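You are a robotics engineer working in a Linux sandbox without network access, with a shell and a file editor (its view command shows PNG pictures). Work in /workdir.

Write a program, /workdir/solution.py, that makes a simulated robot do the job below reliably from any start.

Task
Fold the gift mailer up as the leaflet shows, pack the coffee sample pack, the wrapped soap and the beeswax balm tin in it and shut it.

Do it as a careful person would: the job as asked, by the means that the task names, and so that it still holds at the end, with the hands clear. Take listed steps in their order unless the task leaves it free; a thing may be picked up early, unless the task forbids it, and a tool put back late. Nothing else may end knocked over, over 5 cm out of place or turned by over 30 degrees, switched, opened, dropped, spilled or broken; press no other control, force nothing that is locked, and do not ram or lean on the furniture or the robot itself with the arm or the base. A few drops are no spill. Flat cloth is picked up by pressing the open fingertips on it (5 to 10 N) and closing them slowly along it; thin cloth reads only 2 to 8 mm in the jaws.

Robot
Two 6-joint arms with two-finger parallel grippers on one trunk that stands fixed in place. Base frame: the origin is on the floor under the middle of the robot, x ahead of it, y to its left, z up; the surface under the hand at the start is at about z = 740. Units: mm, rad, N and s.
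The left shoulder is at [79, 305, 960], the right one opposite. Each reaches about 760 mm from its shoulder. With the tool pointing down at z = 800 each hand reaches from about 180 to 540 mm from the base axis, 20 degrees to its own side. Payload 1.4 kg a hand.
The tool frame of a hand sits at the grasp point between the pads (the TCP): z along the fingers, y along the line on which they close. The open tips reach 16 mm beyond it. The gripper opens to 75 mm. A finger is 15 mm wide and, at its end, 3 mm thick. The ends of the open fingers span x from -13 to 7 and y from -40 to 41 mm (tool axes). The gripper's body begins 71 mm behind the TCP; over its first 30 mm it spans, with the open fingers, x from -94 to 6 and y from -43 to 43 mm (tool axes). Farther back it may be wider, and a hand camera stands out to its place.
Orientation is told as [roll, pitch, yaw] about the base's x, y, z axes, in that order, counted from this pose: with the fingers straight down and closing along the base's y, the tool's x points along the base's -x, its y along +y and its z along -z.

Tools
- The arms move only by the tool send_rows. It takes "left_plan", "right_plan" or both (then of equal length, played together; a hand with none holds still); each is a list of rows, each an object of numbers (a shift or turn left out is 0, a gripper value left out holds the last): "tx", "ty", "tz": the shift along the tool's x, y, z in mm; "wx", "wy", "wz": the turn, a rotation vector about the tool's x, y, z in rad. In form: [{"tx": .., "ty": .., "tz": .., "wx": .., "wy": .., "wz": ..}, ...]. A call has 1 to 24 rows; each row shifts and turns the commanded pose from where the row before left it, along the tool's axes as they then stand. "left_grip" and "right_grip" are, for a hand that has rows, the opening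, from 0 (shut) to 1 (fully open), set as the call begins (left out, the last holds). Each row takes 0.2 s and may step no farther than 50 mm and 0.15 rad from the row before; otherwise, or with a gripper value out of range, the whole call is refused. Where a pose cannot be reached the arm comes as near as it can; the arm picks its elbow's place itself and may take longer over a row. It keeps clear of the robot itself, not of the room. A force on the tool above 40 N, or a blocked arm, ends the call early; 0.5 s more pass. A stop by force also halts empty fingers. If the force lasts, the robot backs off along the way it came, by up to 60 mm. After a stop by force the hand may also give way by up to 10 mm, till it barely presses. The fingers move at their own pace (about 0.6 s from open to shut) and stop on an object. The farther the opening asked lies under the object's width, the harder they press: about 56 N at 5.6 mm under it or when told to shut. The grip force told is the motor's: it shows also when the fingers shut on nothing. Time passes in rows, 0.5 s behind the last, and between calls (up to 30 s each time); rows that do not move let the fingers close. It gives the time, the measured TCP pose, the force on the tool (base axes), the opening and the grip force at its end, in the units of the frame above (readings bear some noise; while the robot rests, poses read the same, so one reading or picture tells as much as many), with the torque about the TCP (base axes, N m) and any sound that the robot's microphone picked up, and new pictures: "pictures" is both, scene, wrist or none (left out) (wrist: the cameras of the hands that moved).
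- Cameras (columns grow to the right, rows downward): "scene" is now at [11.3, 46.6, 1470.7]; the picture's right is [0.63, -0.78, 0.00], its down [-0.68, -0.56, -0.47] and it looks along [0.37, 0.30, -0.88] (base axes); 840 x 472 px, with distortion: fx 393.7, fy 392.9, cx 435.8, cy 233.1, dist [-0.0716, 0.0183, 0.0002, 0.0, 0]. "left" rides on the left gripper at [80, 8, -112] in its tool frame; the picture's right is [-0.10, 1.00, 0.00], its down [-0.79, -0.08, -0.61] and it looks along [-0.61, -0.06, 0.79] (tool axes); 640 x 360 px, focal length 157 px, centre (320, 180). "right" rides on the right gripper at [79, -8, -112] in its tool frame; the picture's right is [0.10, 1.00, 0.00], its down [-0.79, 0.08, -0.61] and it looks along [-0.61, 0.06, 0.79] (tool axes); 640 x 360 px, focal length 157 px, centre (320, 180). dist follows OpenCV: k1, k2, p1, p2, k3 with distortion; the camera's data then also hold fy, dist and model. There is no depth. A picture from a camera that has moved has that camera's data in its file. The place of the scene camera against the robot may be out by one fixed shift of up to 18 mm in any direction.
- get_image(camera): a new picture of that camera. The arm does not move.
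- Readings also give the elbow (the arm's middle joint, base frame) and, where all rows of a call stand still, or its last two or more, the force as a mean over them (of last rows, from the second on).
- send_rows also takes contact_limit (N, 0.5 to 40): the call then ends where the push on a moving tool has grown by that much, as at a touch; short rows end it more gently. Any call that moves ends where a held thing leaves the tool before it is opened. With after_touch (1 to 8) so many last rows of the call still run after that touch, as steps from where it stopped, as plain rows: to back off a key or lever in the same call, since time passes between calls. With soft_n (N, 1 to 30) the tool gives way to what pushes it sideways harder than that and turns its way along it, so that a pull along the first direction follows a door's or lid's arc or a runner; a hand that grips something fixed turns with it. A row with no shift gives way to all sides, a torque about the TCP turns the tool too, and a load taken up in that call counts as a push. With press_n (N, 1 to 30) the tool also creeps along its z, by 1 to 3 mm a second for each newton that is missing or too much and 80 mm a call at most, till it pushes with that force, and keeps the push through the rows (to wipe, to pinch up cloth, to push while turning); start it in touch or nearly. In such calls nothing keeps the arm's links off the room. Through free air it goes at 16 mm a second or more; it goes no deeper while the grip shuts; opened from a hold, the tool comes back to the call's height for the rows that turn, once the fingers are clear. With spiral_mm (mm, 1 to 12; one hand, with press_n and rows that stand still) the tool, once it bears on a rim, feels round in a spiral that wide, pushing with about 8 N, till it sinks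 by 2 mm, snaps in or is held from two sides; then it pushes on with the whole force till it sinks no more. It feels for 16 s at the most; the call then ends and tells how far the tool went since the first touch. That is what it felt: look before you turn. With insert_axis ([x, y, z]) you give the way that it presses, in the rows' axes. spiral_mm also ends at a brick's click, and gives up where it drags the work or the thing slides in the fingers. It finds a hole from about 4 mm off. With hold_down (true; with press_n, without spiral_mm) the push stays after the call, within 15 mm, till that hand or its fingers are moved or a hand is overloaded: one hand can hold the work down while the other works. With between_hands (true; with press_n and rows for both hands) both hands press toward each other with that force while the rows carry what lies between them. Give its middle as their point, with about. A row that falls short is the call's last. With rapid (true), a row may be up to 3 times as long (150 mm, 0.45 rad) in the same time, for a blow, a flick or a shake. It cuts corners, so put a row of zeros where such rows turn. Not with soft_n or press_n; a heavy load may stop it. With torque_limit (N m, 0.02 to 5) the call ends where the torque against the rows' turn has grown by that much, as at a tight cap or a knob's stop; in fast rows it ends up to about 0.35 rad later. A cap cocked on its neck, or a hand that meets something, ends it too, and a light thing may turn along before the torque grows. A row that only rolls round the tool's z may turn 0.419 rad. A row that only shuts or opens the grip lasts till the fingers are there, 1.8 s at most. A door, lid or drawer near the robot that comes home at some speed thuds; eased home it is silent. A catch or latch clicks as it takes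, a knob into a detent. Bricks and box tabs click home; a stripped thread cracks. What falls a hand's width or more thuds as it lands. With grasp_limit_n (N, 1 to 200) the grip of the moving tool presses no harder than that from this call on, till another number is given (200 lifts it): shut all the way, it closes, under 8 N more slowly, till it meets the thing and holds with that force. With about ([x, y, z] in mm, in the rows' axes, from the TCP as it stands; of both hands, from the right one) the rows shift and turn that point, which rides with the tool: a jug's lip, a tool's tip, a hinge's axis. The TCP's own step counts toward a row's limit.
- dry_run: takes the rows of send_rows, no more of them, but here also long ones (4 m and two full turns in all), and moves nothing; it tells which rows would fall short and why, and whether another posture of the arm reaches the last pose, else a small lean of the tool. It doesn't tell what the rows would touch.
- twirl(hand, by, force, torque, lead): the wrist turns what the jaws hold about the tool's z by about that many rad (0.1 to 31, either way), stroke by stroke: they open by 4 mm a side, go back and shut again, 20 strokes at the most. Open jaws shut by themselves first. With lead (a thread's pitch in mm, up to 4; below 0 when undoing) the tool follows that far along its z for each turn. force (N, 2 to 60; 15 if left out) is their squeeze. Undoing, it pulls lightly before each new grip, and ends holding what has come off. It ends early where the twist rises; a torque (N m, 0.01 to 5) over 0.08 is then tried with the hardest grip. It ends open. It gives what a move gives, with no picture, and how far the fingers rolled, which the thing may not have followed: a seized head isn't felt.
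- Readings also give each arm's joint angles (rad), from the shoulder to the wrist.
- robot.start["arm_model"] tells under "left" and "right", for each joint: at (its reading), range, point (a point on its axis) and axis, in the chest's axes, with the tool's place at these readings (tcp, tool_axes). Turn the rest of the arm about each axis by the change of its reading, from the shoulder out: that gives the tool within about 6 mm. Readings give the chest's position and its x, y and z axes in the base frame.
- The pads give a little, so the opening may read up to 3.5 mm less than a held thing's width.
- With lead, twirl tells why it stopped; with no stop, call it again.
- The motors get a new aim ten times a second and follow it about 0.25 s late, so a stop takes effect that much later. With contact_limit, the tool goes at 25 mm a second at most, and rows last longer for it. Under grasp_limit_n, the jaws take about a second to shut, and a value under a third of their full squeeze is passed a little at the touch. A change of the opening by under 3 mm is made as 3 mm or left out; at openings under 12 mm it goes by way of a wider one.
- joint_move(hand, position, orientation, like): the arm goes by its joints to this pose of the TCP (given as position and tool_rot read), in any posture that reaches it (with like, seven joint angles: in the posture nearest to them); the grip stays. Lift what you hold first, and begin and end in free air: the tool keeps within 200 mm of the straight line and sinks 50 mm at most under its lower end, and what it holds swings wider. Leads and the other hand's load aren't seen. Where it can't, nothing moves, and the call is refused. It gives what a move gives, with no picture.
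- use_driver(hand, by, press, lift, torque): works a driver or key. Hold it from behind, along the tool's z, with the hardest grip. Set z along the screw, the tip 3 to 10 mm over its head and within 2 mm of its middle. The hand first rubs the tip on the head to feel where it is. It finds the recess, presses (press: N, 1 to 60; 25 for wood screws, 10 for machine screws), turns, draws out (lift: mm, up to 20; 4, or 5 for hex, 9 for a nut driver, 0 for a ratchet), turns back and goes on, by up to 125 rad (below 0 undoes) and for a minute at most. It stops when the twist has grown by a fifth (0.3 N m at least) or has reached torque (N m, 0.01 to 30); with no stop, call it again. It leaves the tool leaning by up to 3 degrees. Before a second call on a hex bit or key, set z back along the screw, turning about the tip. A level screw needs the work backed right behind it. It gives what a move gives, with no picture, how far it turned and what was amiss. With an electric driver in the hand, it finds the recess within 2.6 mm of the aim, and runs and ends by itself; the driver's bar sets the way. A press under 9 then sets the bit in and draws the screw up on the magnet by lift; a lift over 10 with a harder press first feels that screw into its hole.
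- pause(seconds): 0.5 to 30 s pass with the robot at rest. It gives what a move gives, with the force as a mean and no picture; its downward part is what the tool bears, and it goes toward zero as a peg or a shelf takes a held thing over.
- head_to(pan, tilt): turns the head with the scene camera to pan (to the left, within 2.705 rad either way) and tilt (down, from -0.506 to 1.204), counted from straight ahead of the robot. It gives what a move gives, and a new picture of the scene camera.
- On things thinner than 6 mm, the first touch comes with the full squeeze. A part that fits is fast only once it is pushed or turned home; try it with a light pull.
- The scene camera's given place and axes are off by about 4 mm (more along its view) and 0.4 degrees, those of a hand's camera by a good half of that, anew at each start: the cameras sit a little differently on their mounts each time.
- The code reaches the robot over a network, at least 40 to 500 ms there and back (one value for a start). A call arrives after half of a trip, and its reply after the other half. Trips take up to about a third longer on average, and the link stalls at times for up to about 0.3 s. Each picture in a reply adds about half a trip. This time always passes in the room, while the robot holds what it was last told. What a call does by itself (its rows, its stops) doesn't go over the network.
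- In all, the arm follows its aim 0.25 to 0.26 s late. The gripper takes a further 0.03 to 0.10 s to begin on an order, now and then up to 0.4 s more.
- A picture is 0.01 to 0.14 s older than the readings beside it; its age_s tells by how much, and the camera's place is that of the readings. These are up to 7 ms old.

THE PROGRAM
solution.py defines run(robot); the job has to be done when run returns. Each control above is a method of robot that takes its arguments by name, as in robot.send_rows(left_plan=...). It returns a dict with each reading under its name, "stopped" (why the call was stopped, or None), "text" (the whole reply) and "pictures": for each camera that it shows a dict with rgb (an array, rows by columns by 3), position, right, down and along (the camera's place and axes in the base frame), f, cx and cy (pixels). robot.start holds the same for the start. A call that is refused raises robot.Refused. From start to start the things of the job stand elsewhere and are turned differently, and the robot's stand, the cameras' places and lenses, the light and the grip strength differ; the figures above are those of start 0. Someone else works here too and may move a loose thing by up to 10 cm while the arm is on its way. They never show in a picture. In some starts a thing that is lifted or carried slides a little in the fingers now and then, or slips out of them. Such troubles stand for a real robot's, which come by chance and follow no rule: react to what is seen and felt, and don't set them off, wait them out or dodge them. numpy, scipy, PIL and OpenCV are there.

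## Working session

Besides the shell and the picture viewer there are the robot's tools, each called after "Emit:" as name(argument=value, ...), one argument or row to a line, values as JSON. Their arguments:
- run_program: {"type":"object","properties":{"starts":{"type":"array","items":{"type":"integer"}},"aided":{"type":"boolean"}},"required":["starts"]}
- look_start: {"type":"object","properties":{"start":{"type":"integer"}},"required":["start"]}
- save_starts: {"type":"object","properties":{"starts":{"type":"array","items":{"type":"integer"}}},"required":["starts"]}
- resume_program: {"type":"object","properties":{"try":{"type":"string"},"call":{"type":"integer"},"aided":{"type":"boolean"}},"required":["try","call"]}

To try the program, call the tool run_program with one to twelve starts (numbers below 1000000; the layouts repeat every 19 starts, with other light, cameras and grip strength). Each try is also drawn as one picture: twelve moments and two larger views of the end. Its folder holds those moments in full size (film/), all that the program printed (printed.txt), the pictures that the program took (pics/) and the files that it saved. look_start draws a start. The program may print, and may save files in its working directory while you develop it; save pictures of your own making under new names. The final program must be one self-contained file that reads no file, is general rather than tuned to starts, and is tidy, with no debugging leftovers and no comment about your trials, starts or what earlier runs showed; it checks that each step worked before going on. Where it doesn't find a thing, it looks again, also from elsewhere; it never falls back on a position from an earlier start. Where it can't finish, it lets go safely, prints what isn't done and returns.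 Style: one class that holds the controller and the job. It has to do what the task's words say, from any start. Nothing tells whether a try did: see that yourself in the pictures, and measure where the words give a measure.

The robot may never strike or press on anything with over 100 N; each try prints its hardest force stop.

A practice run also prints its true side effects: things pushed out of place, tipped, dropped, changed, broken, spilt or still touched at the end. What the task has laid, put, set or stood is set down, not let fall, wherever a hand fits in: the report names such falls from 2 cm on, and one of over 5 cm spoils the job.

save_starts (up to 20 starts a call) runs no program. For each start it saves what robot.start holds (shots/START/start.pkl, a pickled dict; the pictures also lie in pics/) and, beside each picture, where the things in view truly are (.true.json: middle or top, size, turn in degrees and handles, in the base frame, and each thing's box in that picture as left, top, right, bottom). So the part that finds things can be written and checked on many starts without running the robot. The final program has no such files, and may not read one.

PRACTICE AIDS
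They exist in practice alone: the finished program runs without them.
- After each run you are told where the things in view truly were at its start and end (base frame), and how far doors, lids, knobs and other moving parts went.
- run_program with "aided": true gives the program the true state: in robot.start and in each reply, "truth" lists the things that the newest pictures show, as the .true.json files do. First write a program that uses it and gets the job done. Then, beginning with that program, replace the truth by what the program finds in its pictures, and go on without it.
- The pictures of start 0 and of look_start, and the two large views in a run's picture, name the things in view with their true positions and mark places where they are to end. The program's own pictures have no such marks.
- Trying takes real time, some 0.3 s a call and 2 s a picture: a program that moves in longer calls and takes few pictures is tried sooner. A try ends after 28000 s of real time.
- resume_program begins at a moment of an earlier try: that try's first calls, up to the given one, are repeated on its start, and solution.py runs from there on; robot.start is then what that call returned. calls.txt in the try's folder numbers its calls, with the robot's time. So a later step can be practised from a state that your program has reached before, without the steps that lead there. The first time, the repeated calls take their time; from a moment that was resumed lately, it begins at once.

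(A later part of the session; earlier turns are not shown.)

```bash
cd /workdir && cat src/e_motion.py src/f_place.py src/f_room.py
```

```text
    # ---- Moving

    def tip(self, hand, pad=0.):
        """Where the fingertip truly is; pad is its distance from the middle, along the tool's y."""
        tcp, tool = self.forward(hand, self.posture(hand))[:2]
        return self.to_box(tcp + tool @ vec(0, pad, TIP))

    def tool(self, hand):
        return self.heading().T @ self.forward(hand, self.posture(hand))[1]

    def levers(self, hand, q, point):
        """How a point on the tool moves for each joint's turn, in the mailer's axes."""
        _, _, pivots, axes = self.forward(hand, q)
        return np.cross(axes, self.to_world(point) - pivots) @ self.heading(), axes

    def spring(self, hand, point):
        """The soft arm's stiffness at a point on the tool, as a matrix."""
        levers = self.levers(hand, self.posture(hand), point)[0]
        return np.linalg.inv(levers.T @ (levers / STIFFNESS[:, None]) / 1000)

    def command(self, hand, point, tool, force=(0, 0, 0), pad=0.):
        """The joint command under which the soft arm has its fingertip at the point while it pushes with the force,
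        and the room that this leaves to the arm's limits and to the platform."""
        tool = self.heading() @ tool
        q, room = self.inverse(hand, self.to_world(point) - tool @ vec(0, pad, TIP), tool)
        levers, axes = self.levers(hand, q, point)
        give = levers @ vec(*force) / 1000 / STIFFNESS
        excess = max(np.linalg.norm(give @ levers) / np.clip(16 + 6 * np.linalg.norm(force), 50, 120),
                     np.linalg.norm(give @ axes) / .34)
        q = q - np.radians(self[hand]) + give / max(excess, 1)      # a larger lag would count as a blocked arm
        limits = self.chain[hand]['limits']
        to_limits = np.degrees(np.minimum(q - limits[:, 0], limits[:, 1] - q).min())
        return q, min(room, to_limits, (self.platform_gap(hand, q) - 17) / 2)

    def solve(self, hand, point, tool, *force, pad=0.):
        """The joint command for a pose, with the tool turned a little about its fingertip if it is out of reach else."""
        for give in (0, 2, 4, 7, 10, 14, 19):
            q, room = max((self.command(hand, point, turned(axis, give) @ tool, *force, pad=pad)
                           for axis in (AXES if give else [UP])), key=lambda option: option[1])
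            if room > 0:
                return q
        raise Setback(f'the {hand} hand cannot reach {np.round(self.to_world(point))}')

    def play(self, paths, step=40., grips=None, **options):
        """Takes the hands together through lists of joint commands; grips are openings in mm."""
        length = max(map(len, paths.values()))
        goals = [{hand: path[min(index, len(path) - 1)] for hand, path in paths.items()} for index in range(length)]
        options.update({hand + '_grip': float(opening) / 75 for hand, opening in (grips or {}).items()})
        stops, held = 0, dict(self.aim)
        while goals:
            plans, ends = self.rows(goals, step)
            self.send(**{hand + '_plan': plan[:24] for hand, plan in plans.items()}, **options)
            if self.reading['stopped'] or 'out of reach' in self.reading['text']:
                stops += 1 if 'held thing' in str(self.reading['stopped']) else 3
                self.aim.update({hand: self.joints(hand) for hand in paths})
                if stops > 5:
                    raise Setback('an arm was stopped')
                nearest = np.argmin([sum(np.abs(goal[hand] - self.aim[hand]).sum() for hand in paths) for goal in goals])
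                goals = [{**held, **goal} for goal in goals[nearest:]]      # a stop slackens the resting hand, too
            else:
                reached, self.aim = ends[:24][-1][0], {**self.aim, **ends[:24][-1][1]}
                goals = goals[reached:]

    def rows(self, goals, step):
        """Rows for each hand and, for each row, how many goals are reached by then and the commands at its end."""
        plans, ends, last = {hand: [] for hand in goals[0]}, [], self.aim
        for index, goal in enumerate(goals):
            count = max(self.rows_needed(hand, last[hand], q, step) for hand, q in goal.items())
            lines = {hand: np.linspace(last[hand], q, count + 1) for hand, q in goal.items()}
            for hand, line in lines.items():
                poses = [self.forward(hand, q)[:2] for q in line]
                for (here, tool), (there, next_tool) in zip(poses, poses[1:]):
                    values = np.r_[tool.T @ (there - here), rotvec(tool.T @ next_tool)]
                    plans[hand].append(dict(zip(('tx', 'ty', 'tz', 'wx', 'wy', 'wz'), map(float, values))))
            ends += [(index + k // count, {hand: line[k] for hand, line in lines.items()}) for k in range(1, count + 1)]
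            last = goal
        return plans, ends

    def rows_needed(self, hand, start, goal, step):
        poses = [self.forward(hand, q)[:2] for q in np.linspace(start, goal, 7)]
        need = max(max(np.linalg.norm(b[0] - a[0]) / step, np.linalg.norm(rotvec(a[1].T @ b[1])) / .14)
                   for a, b in zip(poses, poses[1:]))
        return max(1, int(np.ceil(6 * need)))

    def move(self, hand, *ways, pad=0., grip=None, **options):
        """One hand goes through ways of (point, tool axes[, force])."""
        self.play({hand: [self.solve(hand, *way, pad=pad) for way in ways]},
                  grips=None if grip is None else {hand: grip}, **options)

    def steer(self, hand, point, tool, force=(0, 0, 0), pad=0., within=1.5, most=3., tries=3, **options):
        """Goes to a pose, then makes up for what the soft arm falls short by, with so many newtons at most."""
        extra = np.zeros(3)
        for _ in range(tries):
            self.move(hand, (point, tool, force + extra), pad=pad, **options)
            error = point - self.tip(hand, pad)
            if np.linalg.norm(error) < within:
                break
            extra = capped(extra + self.spring(hand, point) @ error, most)
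        return error

    def follow(self, hand, way, knots, holder=None, share=1., pad=0., boost=3.):
        """Pushes a fingertip through way(*knot) for these knots, never far ahead of where it has got to, while the
        other hand, at the holder's point, takes up that share of the push. Tells whether it got to the end."""
        other = HANDS[hand == 'left']
        knots = np.concatenate([np.linspace(a, b, 30) for a, b in zip(knots, knots[1:])])
        points = np.array([way(*knot)[0] for knot in knots])
        run = np.r_[0, np.cumsum(np.linalg.norm(np.diff(points, axis=0), axis=1))]

        def at(distance):
            return way(*(np.interp(distance, run, column) for column in knots.T))

        reached, push, sideways, stalls = 0, 0, np.zeros(3), 0
        for _ in range(int(run[-1] / 2.3) + 6):
            goal = min(reached + 7, run[-1])
            point, tool, force = at(goal)
            heading = unit(point - at(goal - 3)[0])
            force = force + push * heading + sideways
            paths = {hand: [self.solve(hand, point, tool, force, pad=pad)]}
            if holder:
                paths[other] = [self.solve(other, *holder[:2], holder[2] - share * force * (1, 1, 0))]
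            self.play(paths, step=12)
            error = point - self.tip(hand, pad)
            short = error @ heading
            if goal - short > run[-1] - 2:
                return True
            stalls = stalls + 1 if push >= boost and goal - short < reached + 1 else 0
            if stalls > 1:
                break
            push = np.clip(push + .15 * short, -1, boost)
            sideways = capped(sideways + .5 * self.spring(hand, point) @ (error - short * heading), 2)
            reached = max(goal - short, 0)
        return False

    def grip(self, hand, opening, limit=200):
        """Opens or shuts the fingers while the arm rests. Tells the opening reached."""
        self.send(**{hand + '_plan': [{}] * 3, hand + '_grip': opening / 75}, grasp_limit_n=limit)
        return self.reading[hand + '_opening']

    def send(self, **call):
        self.note(self.robot.send_rows(**call))

    def wait(self, seconds):
        self.note(self.robot.pause(seconds=seconds))

    def note(self, reply):
        self.reading = reply
        self.clicks += reply['text'].count('click')
        if reply['stopped']:
            self.aim = {hand: self.joints(hand) for hand in HANDS}

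    def park(self, poses):
        """Takes the hands out of the scene camera's view of the work."""
        for _ in range(3):
            try:
                return self.play({hand: [self.inverse(hand, *pose)[0]] for hand, pose in poses.items()})
            except self.troubles:
                self.withdraw()
        raise Setback('the arms do not get out of the way')

    # ---- Bringing the mailer to where it can be worked on

    def footprint(self, angles=None, below=np.inf):
        """Points of the mailer's edges up to this height, as seen from above: complex numbers in its own frame."""
        frames, rim = list((self.frames() if angles is None else panel_frames(angles)).values()), self.rim[::3]
        points = np.array([frames[int(panel)][0][:, :2] @ (x, y) + frames[int(panel)][1] for x, y, _, _, panel, _ in rim])
        return level(points[points[:, 2] < below])

    def clearance(self, poses, points, things=('board', 'leaflet')):
        """How far these points of the mailer stay from the other things on the table, for each of its poses."""
        places = poses[..., :1] + 1j * poses[..., 1:2] + points * np.exp(1j * np.radians(poses[..., 2:]))
        cells = self.cells(places)
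        cells = tuple(np.clip(np.round(part), 0, 300).astype(int) for part in (cells.real, cells.imag))
        return np.min([self.free[thing][cells] for thing in things], (0, -1))

    def station(self, stage):
        """The pose for a stage that is nearest to its best one while the mailer and the worksites round it are free."""
        best, least, most, worksites, _ = STATIONS[stage]
        poses = np.stack(np.meshgrid(*np.linspace(least, most, 11).T), -1).reshape(-1, 3)
        room = self.clearance(poses, np.r_[self.footprint(), worksites])
        return poses[np.argmax(np.minimum(room, 16) - .15 * np.linalg.norm((poses - best) * (1, 1, 3), axis=1))]

    def route(self, goal):
        """Poses by way of which the mailer gets to the goal, with a detour where it would brush something."""
        start, points = self['box'], self.footprint()
        turn = (goal[2] - start[2] + 180) % 360 - 180
        middle = complex(points.real.max() + points.real.min(), points.imag.max() + points.imag.min()) / 2
        first, last = (complex(x, y) + middle * np.exp(1j * np.radians(yaw)) for x, y, yaw in (start, goal))
        shares = np.linspace(0, 1, 41)
        ticks = np.arange(-150, 151, 15)
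        detours = (ticks[:, None] + 1j * ticks).reshape(-1, 1)
        options = []
        for delay in (0, .15):
            yaws = start[2] + turn * np.clip((shares - delay) / (1 - 2 * delay), 0, 1)
            places = first + (last - first) * shares + detours * np.minimum(np.minimum(shares, 1 - shares) / .15, 1)
            places -= middle * np.exp(1j * np.radians(yaws))
            options.append(np.stack(np.broadcast_arrays(places.real, places.imag, yaws), -1))
        options = np.concatenate(options)
        room = self.clearance(options, points)
        cramped = (np.maximum(np.minimum(np.linspace(room[0, 0], room[0, -1], 41) - 3, 22) - room, 0) ** 2).mean(1)
        astray = (np.maximum(330 - options[..., 0], 0) + np.maximum(options[..., 1] - 290, 0)).mean(1)
        length = np.linalg.norm(np.diff(options[..., :2], axis=1), axis=2).sum(1)
        return options[np.argmin(cramped + .2 * astray + .03 * length)]

    def bring(self, stage):
        """Moves the mailer to its station for a stage, unless it is well enough placed."""
        _, least, most, worksites, _ = STATIONS[stage]
        goal = self.station(stage)
        for strokes in range(12):
            self.state[SLOT['box']][2] -= 360 * np.round((self['box'][2] - goal[2]) / 360)
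            outside = np.abs(self['box'] - np.clip(self['box'], least, most)) * (1, 1, 3)
            room, best_room = self.clearance(np.array([self['box'], goal]), np.r_[self.footprint(), worksites])
            if outside.max() < 3 + strokes and room > min(best_room, 14) - 6 - strokes:
                return
            self.attempt('move the mailer', self.carry if self['front wall'] > 60 else self.drag, self.route(goal))
            self.survey()
        raise Setback('the mailer does not get to where it is worked on')

    def along(self, poses, make):
        """What make() gives with the mailer at each of these poses."""
        here, results = self['box'], []
        try:
            for pose in poses:
                self.state[SLOT['box']] = pose
                results.append(make())
        finally:
            self.state[SLOT['box']] = here
        return results

    def polar(self, hand, point):
        """Distance and bearing, in the mailer's axes, of a point from an arm's foot."""
        offset = point - self.to_box(self.chain[hand]['points'][0])
        return np.hypot(*offset[:2]), np.degrees(np.arctan2(offset[1], offset[0]))

    def reaching(self, hand, point, aside):
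        """Axes of a tool that leans back as far as its reach demands, its camera aside or towards the arm's foot."""
        distance, bearing = self.polar(hand, point)
        lean = np.clip((distance - 420) / 5, 5, 45 if aside else 30)
        camera = 180 if not aside else 90 if hand == 'left' else -90
        return attitude(bearing + camera, -lean * cos(bearing), -lean * sin(bearing))

    def drag_points(self, poses):
        """Two flat spots of the blank, far apart, which the hands reach at all these poses. None where there are none."""
        flat = [index for index, (turn, _) in enumerate(self.frames().values()) if turn[2, 2] > .997]
        grid = np.array([(x, y) for x in range(-180, 181, 30) for y in range(-75, 230, 30)], float)
        around = grid[:, None] + [(-13, -13), (-13, 13), (13, -13), (13, 13), (0, 0)]
        options = {hand: [] for hand in HANDS}
        for point in np.c_[grid, np.full(len(grid), CARD)][np.isin(self.panel_at(around), flat).all(1)]:
            places = np.array(self.along(poses, lambda: self.to_world(point)))
            for hand, side in zip(HANDS, (1, -1)):
                if places[:, 0].min() < 275 or side * (places[:, 1].mean() - poses[:, 1].mean()) < -40:
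                    continue
                reach = max(self.along(poses, lambda: self.polar(hand, point)[0]))
                commands, rooms = zip(*self.along(poses, lambda: self.command(
                    hand, point, self.reaching(hand, point, reach > 570), (0, 0, -6))))
                if min(rooms) > 7:
                    worth = side * places[:, 1].mean() - .5 * max(reach - 520, 0) - .3 * abs(places[:, 0].mean() - 380)
                    options[hand].append((worth, point, reach > 570, commands))
        pairs = [(left, right) for left in options['left'] for right in options['right']
                 if 130 < np.linalg.norm(left[1] - right[1]) < 290]
        for pair in sorted(pairs, key=lambda pair: -pair[0][0] - pair[1][0]):
            if min(map(self.arm_gap, pair[0][3], pair[1][3])) > 30:
                return {hand: option[1:3] for hand, option in zip(HANDS, pair)}

    def drag(self, route):
        """Slides the flat blank along the first part of a route, with a fingertip of each hand pressed on it.
        The tips slip a little on the card, so they go somewhat farther than the blank has to."""
        route = route[0] + 1.25 * (route - route[0])
        run = np.cumsum(np.linalg.norm(np.diff(route, axis=0) * (.25, .25, 1), axis=1))
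        for most in (75, 50, 25):
            poses = route[:2 + np.searchsorted(run, run[-1] / np.ceil(run[-1] / most) - .01)]
            spots = self.drag_points(poses[np.linspace(0, len(poses) - 1, 4).astype(int)])
            if spots:
                break
        else:
            raise Setback('the hands do not both reach the blank')

        def way(hand, height=0., force=(0, 0, 0)):
            point, aside = spots[hand]
            return point + height * UP, self.reaching(hand, point, aside), force

        self.play({hand: [self.solve(hand, *way(hand, height)) for height in (170, 90)] for hand in HANDS},
                  grips={hand: 0 for hand in HANDS})
        self.look(*HANDS)
        poses = poses + np.linspace(self['box'] - poses[0], (0, 0, 0), len(poses))
        poses = poses[np.linspace(0, len(poses) - 1, 10).round().astype(int)]
        self.play({hand: [self.solve(hand, *way(hand, 8))] for hand in HANDS}, step=25)
        self.play({hand: [self.solve(hand, *way(hand, 0, -push * UP)) for push in (3, 9)] for hand in HANDS}, step=8)
        paths = {}
        for hand in HANDS:
            headings = iter(unit(np.gradient(self.along(poses, lambda: self.to_world(spots[hand][0])), axis=0)))
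            paths[hand] = self.along(poses, lambda: self.solve(
                hand, *way(hand, 0, 4.6 * next(headings) @ self.heading() - 9 * UP)))
        self.state[SLOT['box']] = poses[0] + .8 * (poses[-1] - poses[0])
        with contextlib.suppress(Setback):
            self.play(paths, step=12)
        self.play({hand: [self.solve(hand, self.tip(hand) + height * UP, self.tool(hand)) for height in (3, 70)]
                   for hand in HANDS}, step=20)

    def carry(self, route):
        """Takes the mailer by its front wall and slides it along a route."""
        def way(height=0.):
            angle = self['front wall']
            return arc(-35, -1, angle, 26) + height * UP, turned(X, 90 - angle) @ attitude(180, -18)

        self.park({'right': PARKED['right']})
        self.move('left', way(190), way(90), grip=40)
        self.look('left')
        self.move('left', way(45))
        self.steer('left', *way(), within=3)
        self.grip('left', 0, 25)
        self.wait(.8)
        if not 1 < self.reading['left_opening'] < 6:
            raise Setback('the front wall is not in the fingers')
        poses = route[::3].tolist() + [route[-1]]
        self.play({'left': self.along(poses, lambda: self.solve('left', *way(3)))}, step=25)
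        self.state[SLOT['box']] = route[-1]
        self.move('left', way())
        self.grip('left', 40)
        self.move('left', way(60), way(190))

    # ---- Making room

    def stance(self, shift, rear, height=0., least=4.):
        """How best to push something by the shift, at the middle of its rear and at this height: the hand, its axes,
        its opening, and where the fingertips start and end. None where no arm is left with the least room."""
        shift = solid(shift) @ self.heading()
        ahead, bearing = unit(shift), np.angle(level(shift), True)
        point = self.to_box(solid(rear)) * (1, 1, 0) + height * UP
        options = []
        for hand, (turn, leans) in itertools.product(HANDS, PUSHES.items()):
            sideways = abs(turn) == 90
            start, end = point - (24 - 5 * sideways) * ahead, point + shift - (7 - 4 * sideways) * ahead
            for lean in leans:
                tool = attitude(bearing + turn, *(lean * ahead[:2]))
                room = min(self.command(hand, place + rise * UP, tool)[1] for place in (start, end) for rise in (0, 130))
                if room > least and not (height and lean > 0):
                    options.append((min(room, 12) - abs(lean + 12) / 6 - abs(turn) / 45 - 9 * sideways,
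                                    hand, tool, 0 if sideways else 72, start, end))
        return max(options, key=lambda option: option[0])[1:] if options else None

    def shove(self, shift, rear, height=0.):
        """Slides the board or the mailer by the shift, with the fingertips set against its rear."""
        stance = self.stance(shift, rear, height) or self.stance(shift, rear, height, -8)
        if not stance:
            raise Setback('no hand gets behind what is to be pushed')
        hand, tool, opening, start, end = stance
        ahead = unit(end - start)
        self.park(WATCHING)
        self.look(*HANDS)
        self.park(PARKED)
        self.move(hand, (start + 130 * UP, tool), (start + 60 * UP, tool), grip=opening, grasp_limit_n=200)
        self.steer(hand, start + 25 * UP, tool, step=20, within=3)
        self.move(hand, (start + 15 * UP, tool), step=10)
        sag = (self.tip(hand) - start - 15 * UP) * UP
        self.move(hand, (start - sag, tool), (start - sag, tool, -4 * UP), step=8)
        start[2] = end[2] = self.tip(hand)[2] + 1 - sag[2]
        self.move(hand, (start, tool, -1.5 * UP), step=8)
        self.follow(hand, lambda share: (start + share * (end - start), tool, 2.5 * ahead - 1.5 * UP), [(0,), (1,)], boost=5)
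        point = self.tip(hand) - 10 * ahead
        self.move(hand, (point + 3 * UP, tool), (point + 50 * UP, tool), step=15)
        self.move(hand, (point + 120 * UP, tool))

    def board_push(self, shift, moved=0j):
        """Shift and rear of the board for a push along it (a real shift) or across it (an imaginary one)."""
        middle, axis = self.board
        return axis * shift, middle + axis * (moved - shift / abs(shift) * BOARD[bool(shift.imag)] / 2)

    def shove_board(self, shift):
        """Slides the board along or across itself, and finds it again."""
        middle, axis = self.board
        self.shove(*self.board_push(shift))
        self.board = middle + axis * shift, axis
        self.find_board()
        self.displaced += self.board[0] - middle

    def find_board(self):
        """Fits the board's outline to a scene picture, near where it should lie, and maps the table anew."""
        self.park(PARKED)
        shot = self.shoot('scene')
        middle, axis = self.board
        ridges = self.ridges(self.corrected(shot), solid(middle, TABLE + BOARD[2]), 100)
        rim, along = board_rim()
        _, shift, axis = max(((*overlay(ridges, rim * turn, along * turn, np.abs(along)), turn)
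                              for turn in axis * np.exp(1j * np.radians(np.arange(-30, 31, 2)))), key=lambda fit: fit[0])
        self.board = middle + shift, axis
        self.map_table(shot)

    def in_reach(self, name, hand, margin=0., offset=0.):
        """Whether the hand can take one of the goods, shifted by the offset, while the mailer stands to be packed."""
        return self.along([np.add(STATIONS['packing'][0], (0, -margin / 2, 0))],
                          lambda: bool(self.grasps(name, hand, self.goods[name][0] + offset, 2 + margin / 3)))[0]

    def suits(self, shift, margin):
        """Whether the board, shifted so, leaves every station free by the margin and has the goods within reach."""
        offset = solid(shift)
        for best, _, most, worksites, angles in STATIONS.values():
            poses = np.array([(best[0] - 2 * nearer, most[1] - margin, best[2]) for nearer in (0, margin)]) - offset
            if self.clearance(poses, np.r_[self.footprint(angles, 40), worksites], ['board']).min() < 10:
                return False
        return all(any(self.in_reach(name, hand, margin, offset) for hand in HANDS[::-1]) for name in GOODS)

    def can_slide(self, shift):
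        """Whether the board can be pushed across and then along itself by the shift, and later back again."""
        middle, axis = self.board
        rim, across = middle + axis * board_rim()[0], 1j * shift.imag
        offsets = solid(axis * np.r_[np.linspace(0, across, 5), np.linspace(across, shift, 8)])
        rooms = (self.clearance(self['box'] - offsets, self.footprint(), ['board']),
                 self.clearance(offsets, rim, ['leaflet', 'clutter']))
        back = -self.displaced / axis - shift
        pushes = (across, 0), (shift - across, across), (back.real, shift), (1j * back.imag, shift + back.real)
        return ((rim + axis * shift).real.min() > 200 and all(room.min() >= min(room[0] - 5, 12) for room in rooms)
                and all(self.stance(*self.board_push(*push)) for push in pushes if abs(push[0]) > 14))

    def make_room(self):
        """Pushes the board with the goods aside, by no more than is needed, if it is in the way or too far off."""
        ticks = np.arange(-220, 221, 20)
        shifts = sorted((ticks[:, None] + 1j * ticks).ravel(), key=lambda shift: abs(shift.real) + abs(shift.imag))
        if not self.suits(0j, 12 * bool(self.displaced)):
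            for margin, shift in itertools.product((30, 15, 5), shifts[1:]):
                if self.suits(self.board[1] * shift, margin) and self.can_slide(shift):
                    self.find_board()
                    self.shove_board(1j * shift.imag or shift)
                    if not self.find_goods(self.shoot('scene')):
                        raise Setback('the goods are not all to be seen')
                    return
        self.roomy = True

    def put_board_back(self):
        """Pushes the board back to where it lay, after the shut mailer if that is in its way."""
        self.find_board()
        offsets, left = solid(np.linspace(0, self.displaced, 8)), -self.heading()[:, 0]
        for aside in range(0, 300, 20):
            if self.clearance(self['box'] + aside * left + offsets, self.footprint(), ['board']).min() > 5:
                break
        shift = -self.displaced / self.board[1]
        if aside:
            self.shove(min(aside + 25, 110) * level(left), level(self.to_world((90, 0, 0))), 12)
        else:
            self.shove_board(shift.real + 0j if abs(shift.real) > 14 else 1j * shift.imag)
```

```bash
cd /workdir && cat src/g_fold.py src/h_pack.py
```

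```text
    # ---- Folding the tray

    def hold(self, hand, point, tool, force=(0, 0, -16)):
        """Presses a fingertip on the mailer to keep it in place."""
        self.move(hand, (point + (0, -70, 170), tool), (point + 90 * UP, tool), grip=0)
        self.look(hand)
        self.move(hand, (point + 18 * UP, tool))
        self.move(hand, (point + 2 * UP, tool), (point, tool, -4 * UP), (point, tool, force), step=8)

    def unhold(self, hand, point, tool):
        self.move(hand, (point, tool, -4 * UP), (point + 5 * UP, tool), (point + 90 * UP, tool),
                  (point + (0, -70, 170), tool), step=25)

    def prise(self, crease, x):
        """Lifts a flap off the table: one fingertip presses on its crease, the other grips its edge and rocks it up."""
        (_, y), (end, _) = PANELS[crease][1:3]
        width = max(end * (v - y) for _, v in PANELS[crease][3])
        edge, outward, pad = vec(x, y + end * width, 0), end * Y, end * (width + 8) / 2

        def tool(lean):
            return attitude(180, 0, -end * lean)

        self.move('left', (edge + 8 * outward + 90 * UP, tool(-8)), pad=pad, grip=width + 8, grasp_limit_n=200)
        self.look('left')
        self.steer('left', edge + 8 * outward + 8 * UP, tool(-8), pad=pad, step=25)
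        self.move('left', (edge + 8 * outward, tool(-8)), (edge + 8 * outward, tool(-8), -6 * UP), pad=pad, step=8)
        edge[2] = self.tip('left', pad)[2]
        self.steer('left', edge - 2 * outward, tool(-8), -2 * outward - 4 * UP, pad=pad, step=6, within=2.5, most=2, tries=2)
        point = self.tip('left', pad) - 1.5 * pad * tool(-3)[:, 1]
        self.move('left', (point, tool(-3), -5 * UP), (point, tool(-3), -15 * UP), pad=-pad / 2, step=8)
        self.grip('left', width - 6, 18)
        self.wait(.6)
        if self.reading['left_grip_force'] < 5:
            raise Setback(f'the edge of the {crease} is not in the fingers')
        pad = -end * self.reading['left_opening'] / 2
        point = vec(*self.tip('left', pad)[:2], CARD)
        self.expect(crease, 21, 8)
        self.move('left', *[(point, tool(lean), -18 * UP) for lean in np.linspace(0, 48, 15)], pad=pad)
        self.wait(4)
        self.move('left', (point + UP, tool(48)), pad=pad, grip=72, grasp_limit_n=200)
        self.move('left', (point + 30 * UP, tool(48)), (point + 90 * UP, tool(0)), pad=pad)
        self.look('left', shift=5)

    def raise_walls(self):
        """The right hand folds the front wall over and keeps it down while the left hand does so with the back wall."""
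        def way(end, angle, radius, lean, push=0., height=0.):
            slant = np.interp(angle, (40, 70, 110, 134, 140), (40, 70, 92, 112, 130))     # the wall trails the fingertip's arc
            return arc(28, end, angle, radius) + height * UP, attitude(180, 0, end * lean), push * vec(0, -end * sin(slant), cos(slant))

        def front(*values):
            return [way(-1, *value) for value in values]

        def back(*values):
            return [way(1, *value) for value in values]

        holder = vec(-15, 10, CARD), attitude(180, -5, 35)
        self.hold('left', *holder)
        self.move('right', *front((3, 75, 45, 0, 70)), grip=0)
        self.look('right')
        self.steer('right', *way(-1, 3, 75, 45), step=25, within=2)
        self.steer('right', *way(-1, 6, 41, 48), step=15, within=3, most=1.5, tries=2)
        point, tool, _ = way(-1, 141, 44, 60)
        if self.follow('right', functools.partial(way, -1),
                       [(6, 41, 48, .7), (30, 39, 56, 2.5), (60, 40, 68, 3.3), (100, 41, 74, 4), (118, 42, 74, 4.5),
                        (134, 46, 66, 5)]):
            self.move('right', *[(point, tool, (0, *force)) for force in ((5, -4.5), (4.5, -7), (3.5, -9.5))], step=10)
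        if self.tip('right')[1] < -40 or self.tip('right')[2] < 6:
            raise Setback('the front wall does not fold over')
        self.expect('front wall', 140, 4)
        self.unhold('left', *holder)
        for ear in ('left front ear', 'right front ear'):
            self.expect(ear, -8, 5)
        self.move('left', *back((1, 218, 42, 0, 70)), grip=0)
        self.look('left', shift=4)
        self.steer('left', *way(1, 1, 218, 45), step=25, within=2)
        self.move('left', *back((1.5, 189, 45), (10, 185, 45), (30, 178, 45, .5), (50, 172, 45, .7), (70, 166, 45, 1)),
                  step=25)
        self.wait(2)
        self.move('left', *back((50, 172, 45, .5), (30, 178, 50), (3, 170, 60)), step=25)
        self.move('left', *back((4, 100, 60), (7, 42, 60, .5)), step=20)
        self.move('left', *back((25, 42, 60, 1.5), (40, 42, 60, 2.5)), step=15)
        if not self.follow('left', functools.partial(way, 1),
                           [(40, 42, 60, 2.5), (60, 42, 64, 3), (100, 42, 64, 4), (132, 42, 48, 5)]):
            raise Setback('the back wall does not fold over')
        self.move('left', *back((140, 42, 42, 8)), step=15)
        self.wait(8)
        self.move('left', *back((125, 42, 45, 3), (100, 42, 45, 1), (70, 42, 45), (55, 60, 45), (45, 120, 45)), step=25)
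        self.move('right', *front((135, 42, 56, 4), (110, 43, 50, 1.5), (65, 43, 45), (65, 110, 45)), step=25)
        for crease, angle in (('front wall', 82), ('back wall', 78), ('left front ear', 0), ('right front ear', 0)):
            self.expect(crease, angle, 5)
        for crease in ('lid', 'tuck flap'):
            self.doubt(crease, 3)

    def fold_ears(self, side):
        """Sweeps the two ears of a side inwards, low down, so that their walls keep their set."""
        hand, other = hands(side)
        holder = vec(-30 * side, -3, CARD), facing(-side, 12, 27)

        def way(angle, gap, outward, forward, push=0., radius=33., height=0.):
            point, inward = self.on_panel(ear, side * (85 + radius), end * 65, gap, {wall: self[wall], ear: angle})
            return vec(*point[:2], max(point[2], 14) + height), facing(side, outward, forward), push * inward

        def sweep(leans):
            self.doubt(wall, 3)
            self.look(hand)
            self.steer(hand, *way(0, 29 - 5 * end, *leans[0], 0, 26), step=25, within=3, tries=2)
            self.look(hand)
            self.expect(ear, 88, 8)
            knots = (0, 20, 0, 25), (3, 10, .3, 25), (30, 7, .9, 27), (90, 4, 1.1, 32), (120, 4, 1.2, 33), (151, 5, 1.2, 33)
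            self.follow(hand, way, [(*knot[:2], *lean, *knot[2:]) for knot, lean in zip(knots, leans)], boost=1.5)
            self.wait(5)
            self.move(hand, way(120, 5, *leans[4], .8), way(90, 6, *leans[3]), way(60, 14, *leans[2]), step=25)

        self.hold(other, *holder)
        end, wall, ear = -1, 'front wall', f'{hand} front ear'
        if self[ear] < SET:
            self.move(hand, way(0, 60, 30, 7, height=170), way(0, 30, 48, 7, height=80), grip=0)
            sweep(((48, 8), (48, 8), (48, 12), (42, 15), (42, 14), (44, 12)))
            self.move(hand, way(40, 12, 45, 15, 0, 60), step=25)
        else:
            self.move(hand, way(0, 0, 30, 7, 0, 90, 170), way(0, 0, 48, 7, 0, 85, 60), grip=0)
        end, wall, ear = 1, 'back wall', f'{hand} back ear'
        if self[ear] < SET:
            self.move(hand, way(0, -10, 48, 8, 0, 75, 5), way(0, 26, 48, 5, 0, 70), step=30)
            sweep(((48, 5), (48, 5), (48, 12), (42, 30), (40, 34), (40, 36)))
        self.move(hand, way(40, 14, 45, 20, 0, 60), way(40, 14, 45, 20, 0, 80, 80), way(40, 14, 30, 20, 0, 130, 165), step=25)
        self.unhold(other, *holder)

    def lid_grip(self, side, angle, tilt=None, back=0.):
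        """Where the hand that is free pinches the lid, standing at that angle, while this side is worked on."""
        height, lean = (110, 55) if side > 0 else (92, 64)
        tool = turned(X, (tilt or angle) - 90) @ attitude(0, -side * lean)
        return arc(-60 * side, 1, angle, height) - back * tool[:, 2], tool

    def take_lid(self, side):
        """Pinches the lid, stands it upright and presses the mailer down by it. Tells the pose that holds it so."""
        hand = hands(side)[1]
        self.move(hand, self.lid_grip(side, 80, 97, 110), grip=60, grasp_limit_n=200)
        self.look(hand)
        angle = self['back wall'] + self['lid'] / 2
        self.move(hand, self.lid_grip(side, angle, 97, 100), self.lid_grip(side, angle + 3, 92, 50), step=30)
        self.steer(hand, *self.lid_grip(side, angle + 5, 90), step=20)
        self.move(hand, self.lid_grip(side, 90), grip=0, step=8)
        self.wait(.5)
        if not 1 < self.reading[hand + '_opening'] < 6:
            raise Setback('the lid is not in the fingers')
        self.expect('back wall', 89, 3)
        self.expect('lid', 3, 3)
        holder = *self.lid_grip(side, 92), -6 * UP
        self.steer(hand, *holder, step=8, within=3)
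        return holder

    def drop_lid(self, side):
        hand = hands(side)[1]
        self.move(hand, self.lid_grip(side, 92))
        self.grip(hand, 60)
        self.move(hand, self.lid_grip(side, 90, 96, 100))
        self.expect('back wall', 85, 6)
        self.doubt('lid', 4)

    def square_front_wall(self, side):
        """Pushes the front wall upright, or its ears would stand too high for a side wall to close over them."""
        hand, tool = hands(side)[0], facing(side, 20, 20)

        def way(angle, gap, push=0., height=0.):
            return arc(30 * side, -1, angle, 38) + (0, -gap, height), tool, push * Y

        start = self['front wall']
        self.move(hand, way(start, 45, 0, 140), way(start, 20, 0, 45), grip=0)
        self.look(hand, shift=5)
        self.steer(hand, *way(start, 16), step=20, within=3)
        self.steer(hand, *way(95, 7, 1.8), step=8, most=1, tries=2)
        self.wait(5)
        self.move(hand, way(start, 14), way(start, 25, 0, 70), step=20)
        self.expect('front wall', 85, 4)

    def roll_side(self, side):
        """Rolls a side flap over the ears and locks it, going on from how it stands, while the other hand holds the lid."""
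        hand, clicks = hands(side)[0], self.clicks
        wall, curl = self[f'{hand} outer wall'], self[f'{hand} wall top'] + self[f'{hand} inner wall']

        def way(wall, curl, radius, outward, forward, push, pull=0.):
            outer, top, inner, normal = (vec(side * cos(a), 0, sin(a))
                                         for a in (wall, wall + .7 * curl, wall + curl, wall + curl + 90))
            return (vec(side * 88.2, -16, CARD / 2) + 53.2 * outer + 6.7 * top + radius * inner - 2 * normal,
                    facing(side, outward, forward), push * normal + pull * inner)

        holder = self.take_lid(side)
        if self['front wall'] < 84:
            self.square_front_wall(side)
        if curl < 70:
            self.get_under(side, holder)
            self.move(hand, way(20, 10, 36, 45, 15, .7), way(50, 16, 38, 42, 18, 1), way(75, 20, 38, 35, 28, 1.2),
                      way(90, 30, 36, 32, 34, 1.8), pad=3 * side, step=15)
            self.move(hand, way(90, 55, 35, 28, 38, 2.5), pad=28 * side, grip=50, step=10)
            self.move(hand, way(90, 75, 35, 26, 40, 2.8), way(90, 92, 35, 22, 40, 2.8, .5), pad=28 * side, step=10)
        elif wall < 82 or curl < 160:
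            point, tool, _ = way(wall - 6, 80, 30, 22 + .7 * (90 - wall), 30, 0)
            self.move(hand, (point + (side * 50, -40, 100), tool), (point + (side * 20, -10, 40), tool), pad=28 * side, grip=50)
            self.look(hand, shift=5)
            self.steer(hand, point, tool, pad=28 * side, step=15, within=3)
            self.move(hand, way((wall + 90) / 2, 85, 33, 22 + .35 * (90 - wall), 36, .3, 1), way(90, 92, 35, 22, 40, 1.5, 1.5),
                      pad=28 * side, step=10)
        else:
            self.move(hand, (vec(side * 130, -80, 180), facing(side, 10, 30)), (vec(side * 90, -35, 85), facing(side, 0, 38)),
                      grip=26)
            self.look(hand, shift=5)
            self.steer(hand, vec(side * 85.5, -16, 62), facing(side, 0, 38), step=15)
        if wall < 82 or curl < 160:
            for opening, x, y, z, outward, push in ((46, 94, -4, 38, 10, 2.5), (39, 92, 2, 28, 3, 2), (28, 91, 6, 22, 0, 1.2)):
                self.steer(hand, vec(side * x, y, z), facing(side, outward, 38), vec(-side, 0, -push),
                           pad=-side * opening / 2, grip=opening, step=8, within=4, most=2, tries=2)
        self.lock(side, clicks)
        self.drop_lid(side)

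    def get_under(self, side, holder):
        """Lifts the mailer by its lid, slips a finger under a side flap and sets the mailer down again."""
        (hand, other), (spot, grasp, load) = hands(side), holder

        def way(x, z, outward):
            return vec(side * x, 0, z), facing(side, outward, 15)

        self.move(hand, way(235, 170, 30), way(232, 70, 40), pad=3 * side, grip=0, grasp_limit_n=200)
        self.look(hand, shift=5)
        self.steer(hand, *way(222, 8, 50), pad=3 * side, step=25)
        self.steer(other, spot + 32 * UP, grasp, step=10, within=3)
        self.move(hand, way(186, 8, 50), way(186, 25, 48), pad=3 * side, step=15)
        self.move(other, (spot, grasp), (spot, grasp, load / 2), holder, step=10)
        self.expect(f'{hand} outer wall', 11, 6)
        self.look(hand, shift=4)

    def lock(self, side, clicks):
        """Forks the double wall lightly and strokes it down till its tab clicks home."""
        hand = hands(side)[0]
        point, tool = vec(side * 85.5, 8, 24), facing(side, 0, 38)
        for opening in (9.2, 8.9, 8.6, 9.):
            self.steer(hand, point, tool, -.7 * UP, step=8, within=3)
            self.grip(hand, opening)
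            self.move(hand, (point - 10 * UP, tool, (0, 3, -14)), step=8)
            self.wait(1.5)
            self.move(hand, (self.tip(hand), tool), step=12)
            if self.clicks > clicks:
                self.locked.add(hand)
                for crease, angle in LOCKED.items():
                    self.expect(f'{hand} {crease}', angle, 2)
                break
            if self.reading[hand + '_grip_force'] < 1.5 and abs(self.tip(hand)[0]) > 91:
                break
            self.grip(hand, 14)
        self.grip(hand, 24)
        self.move(hand, (self.tip(hand) - 110 * tool[:, 2], tool), (vec(side * 150, -60, 200), facing(side, 10, 30)), step=25)
        self.doubt('front wall', 4)

    # ---- Packing

    def ground(self, place):
        """Height of what one of the goods lies on at this place."""
        x, y, _ = np.abs(self.to_box(place))
        on_board = (level(place) - self.board[0]) / self.board[1]
        if x < 80 and y < 48:
            return CARD
        return BOARD[2] * (abs(on_board.real) < BOARD[0] / 2 and abs(on_board.imag) < BOARD[1] / 2)

    def locate(self, name, shot, radius):
        """Looks for one of the goods within this distance of where it was. Tells whether it showed."""
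        score, place, bearing = self.spot(name, shot, self.goods[name][0], radius, 2.)
        if score > GOODS[name].sure:
            place = onto(self.corrected(shot), place, self.to_world(UP * (self.ground(place) + THICK))[2])
            score, *self.goods[name] = self.spot(name, shot, place, 8, 1.)
        return score > GOODS[name].sure

    def find(self, name):
        """Finds one of the goods anywhere on the table, from another angle if need be."""
        self.park(PARKED)
        for pan in None, *PANS[::-1]:
            if pan is not None:
                self.turn_head(pan)
            shot = self.shoot('scene')
            if any(self.locate(name, shot, radius) for radius in (30, 130, 400)):
                return
        raise Setback(f'the {name} is not to be seen')

    def is_packed(self, name):
        """Whether one of the goods is seen to lie well inside the mailer."""
        self.find(name)
        x, y, _ = self.to_box(self.goods[name][0])
        return abs(x) < 62 and abs(y - 4) < 30

    def grasps(self, name, hand, place, least):
        """Ways (worth, lean, camera) to take one of the goods across its width, as it has to go into the mailer,
        that leave the arm at least so much room and keep the right hand's camera clear of the folded mailer."""
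        (length, width), bearing = GOODS[name].size, self.goods[name][1]
        point, options = self.to_box(place) - 12 * UP, []
        for lean in (36, 44, 28, 20, 12, 4):
            for camera in bearing - self['box'][2] + np.arange(0, 360, 15 if length == width else 180):
                tool = leaning(camera, lean)
                room = min(self.command(hand, point + height * UP, tool)[1] for height in (0, 75))
                x, y, _ = np.abs(point + tool @ (self.mount[hand][0] - TIP * UP))
                if room > least and (x > 155 or y > 90 or hand == 'left'):
                    options.append((min(room, 30) / 3 - abs(lean - 36), lean, camera))
        return options

    def pack(self, name):
        """Picks one of the goods up and sets it down in its place in the mailer."""
        if not self.is_packed(name):
            self.set_down(name, self.pick_up(name, 'right'))
            if not self.is_packed(name):
                raise Setback(f'the {name} does not lie in the mailer')
        self.packed.add(name)

    def check_grip(self, name, hand):
        if abs(self.reading[hand + '_opening'] - GOODS[name].size[1]) > 7:
            raise Setback(f'the {name} is not in the fingers')

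    def pick_up(self, name, hand):
        """Takes one of the goods across its width. Tells at what lean."""
        length, width = GOODS[name].size
        options = next(filter(None, (self.grasps(name, hand, self.goods[name][0], least) for least in (2, -4, -30))), None)
        if not options:
            raise Setback(f'the {name} is out of reach')
        _, lean, camera = max(options)

        def above(height):
            place, bearing = self.goods[name]
            turn = camera + (length != width) * ((bearing - self['box'][2] - camera + 90) % 180 - 90)
            return self.to_box(place) + (height - THICK) * UP, leaning(turn, lean)

        self.move(hand, above(190), grip=min(width + 24, 75), grasp_limit_n=200)
        self.move(hand, above(100), step=20)
        self.wait(1.5)
        if not self.locate(name, self.shoot(hand), 36):
            raise Setback(f'the {name} is no longer where it was')
        self.move(hand, above(40), step=20)
        self.wait(1)
        if self.spot(name, self.shoot(hand), self.goods[name][0], 8, 1.)[0] < GOODS[name].sure:
            raise Setback(f'the {name} has been moved')
        self.steer(hand, *above(24), step=20)
        point, tool = above(7)
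        self.steer(hand, point, tool, step=10)
        self.move(hand, (point - 8 * UP, tool), (point - 8 * UP, tool, -4 * UP), step=6)
        point[2] = self.tip(hand)[2] + 3
        self.move(hand, (point + 3 * UP, tool))
        self.steer(hand, point, tool, within=1)
        self.grip(hand, 0, 25)
        self.wait(.6)
        self.check_grip(name, hand)
        self.move(hand, (point + 20 * UP, tool), step=10)
        self.check_grip(name, hand)
        self.move(hand, (point + 75 * UP, tool), step=20)
        return lean

    def fetch(self, name):
        """Moves one of the goods that only the left hand reaches to a free place on the table near the right one."""
        def way(place, height, lean):
            point = self.to_box(solid(place)) * (1, 1, 0) + height * UP
            return point, leaning(self.polar('left', point)[1] + 180, lean)

        places = (np.arange(280, 441, 20)[:, None] + 1j * np.arange(-220, -79, 20)).ravel()
        places = places[[all(self.command('left', *way(place, 4, lean))[1] > 5 for lean in (28, 44)) for place in places]]
        room = self.clearance(solid(places), np.zeros(1), ['board', 'clutter'])
        place = places[np.argmax(np.minimum(room, 80) - .1 * np.abs(places - (320 - 180j)))]
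        self.find(name)
        lean = self.pick_up(name, 'left')
        self.move('left', way(place, 90, lean), way(place, 45, lean), step=25)
        self.check_grip(name, 'left')
        self.steer('left', *way(place, 20, lean), step=15)
        self.steer('left', *way(place, 3, lean), step=8)
        self.grip('left', self.reading['left_opening'] + 14)
        self.goods[name] = solid(place, TABLE + THICK), self.polar('left', way(place, 0, 0)[0])[1] + self['box'][2]
        self.move('left', way(place, 50, lean), way(place, 130, lean), step=20)
        self.find(name)

    def set_down(self, name, lean):
        """Lowers what the right hand holds into its place. The tin goes in last, midway between the other two."""
        (length, width), _, _, slot, camera, tilt = GOODS[name]
        hand, final = 'right', np.clip(lean, 32, 40)
        point = vec(*slot, CARD + 4 + (width * sin(abs(tilt)) + length * sin(abs(final - lean))) / 2)
        if len(self.packed) == 2:
            point[0] += np.mean([self.to_box(self.goods[other][0])[0] - GOODS[other].slot[0] for other in self.packed])

        def way(back, height, lean):
            toward = np.exp(1j * np.radians(camera))
            return point + solid(back * toward, height), attitude(camera, *solid(complex(lean, tilt) * toward)[:2])

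        gate = [(vec(240, -45, 95), way(0, 0, 40)[1])] * bool(self.tip(hand)[0] > 90)
        self.move(hand, *gate, way(30, 78, 46), step=25)
        self.check_grip(name, hand)
        self.look(hand, 'scene')
        self.steer(hand, *way(6, 66, 46), step=15)
        self.check_grip(name, hand)
        self.move(hand, way(2, 28, 40), step=15)
        self.steer(hand, *way(0, 0, final), step=10, most=1.5)
        self.grip(hand, self.reading[hand + '_opening'] + 6)
        self.goods[name] = self.to_world((*point[:2], CARD + THICK)), self['box'][2] + 90
        self.move(hand, way(6, 28, final), way(25, 70, 46), way(80, 125, 46), (vec(70, -70, 195), way(0, 0, 30)[1]), step=20)
```

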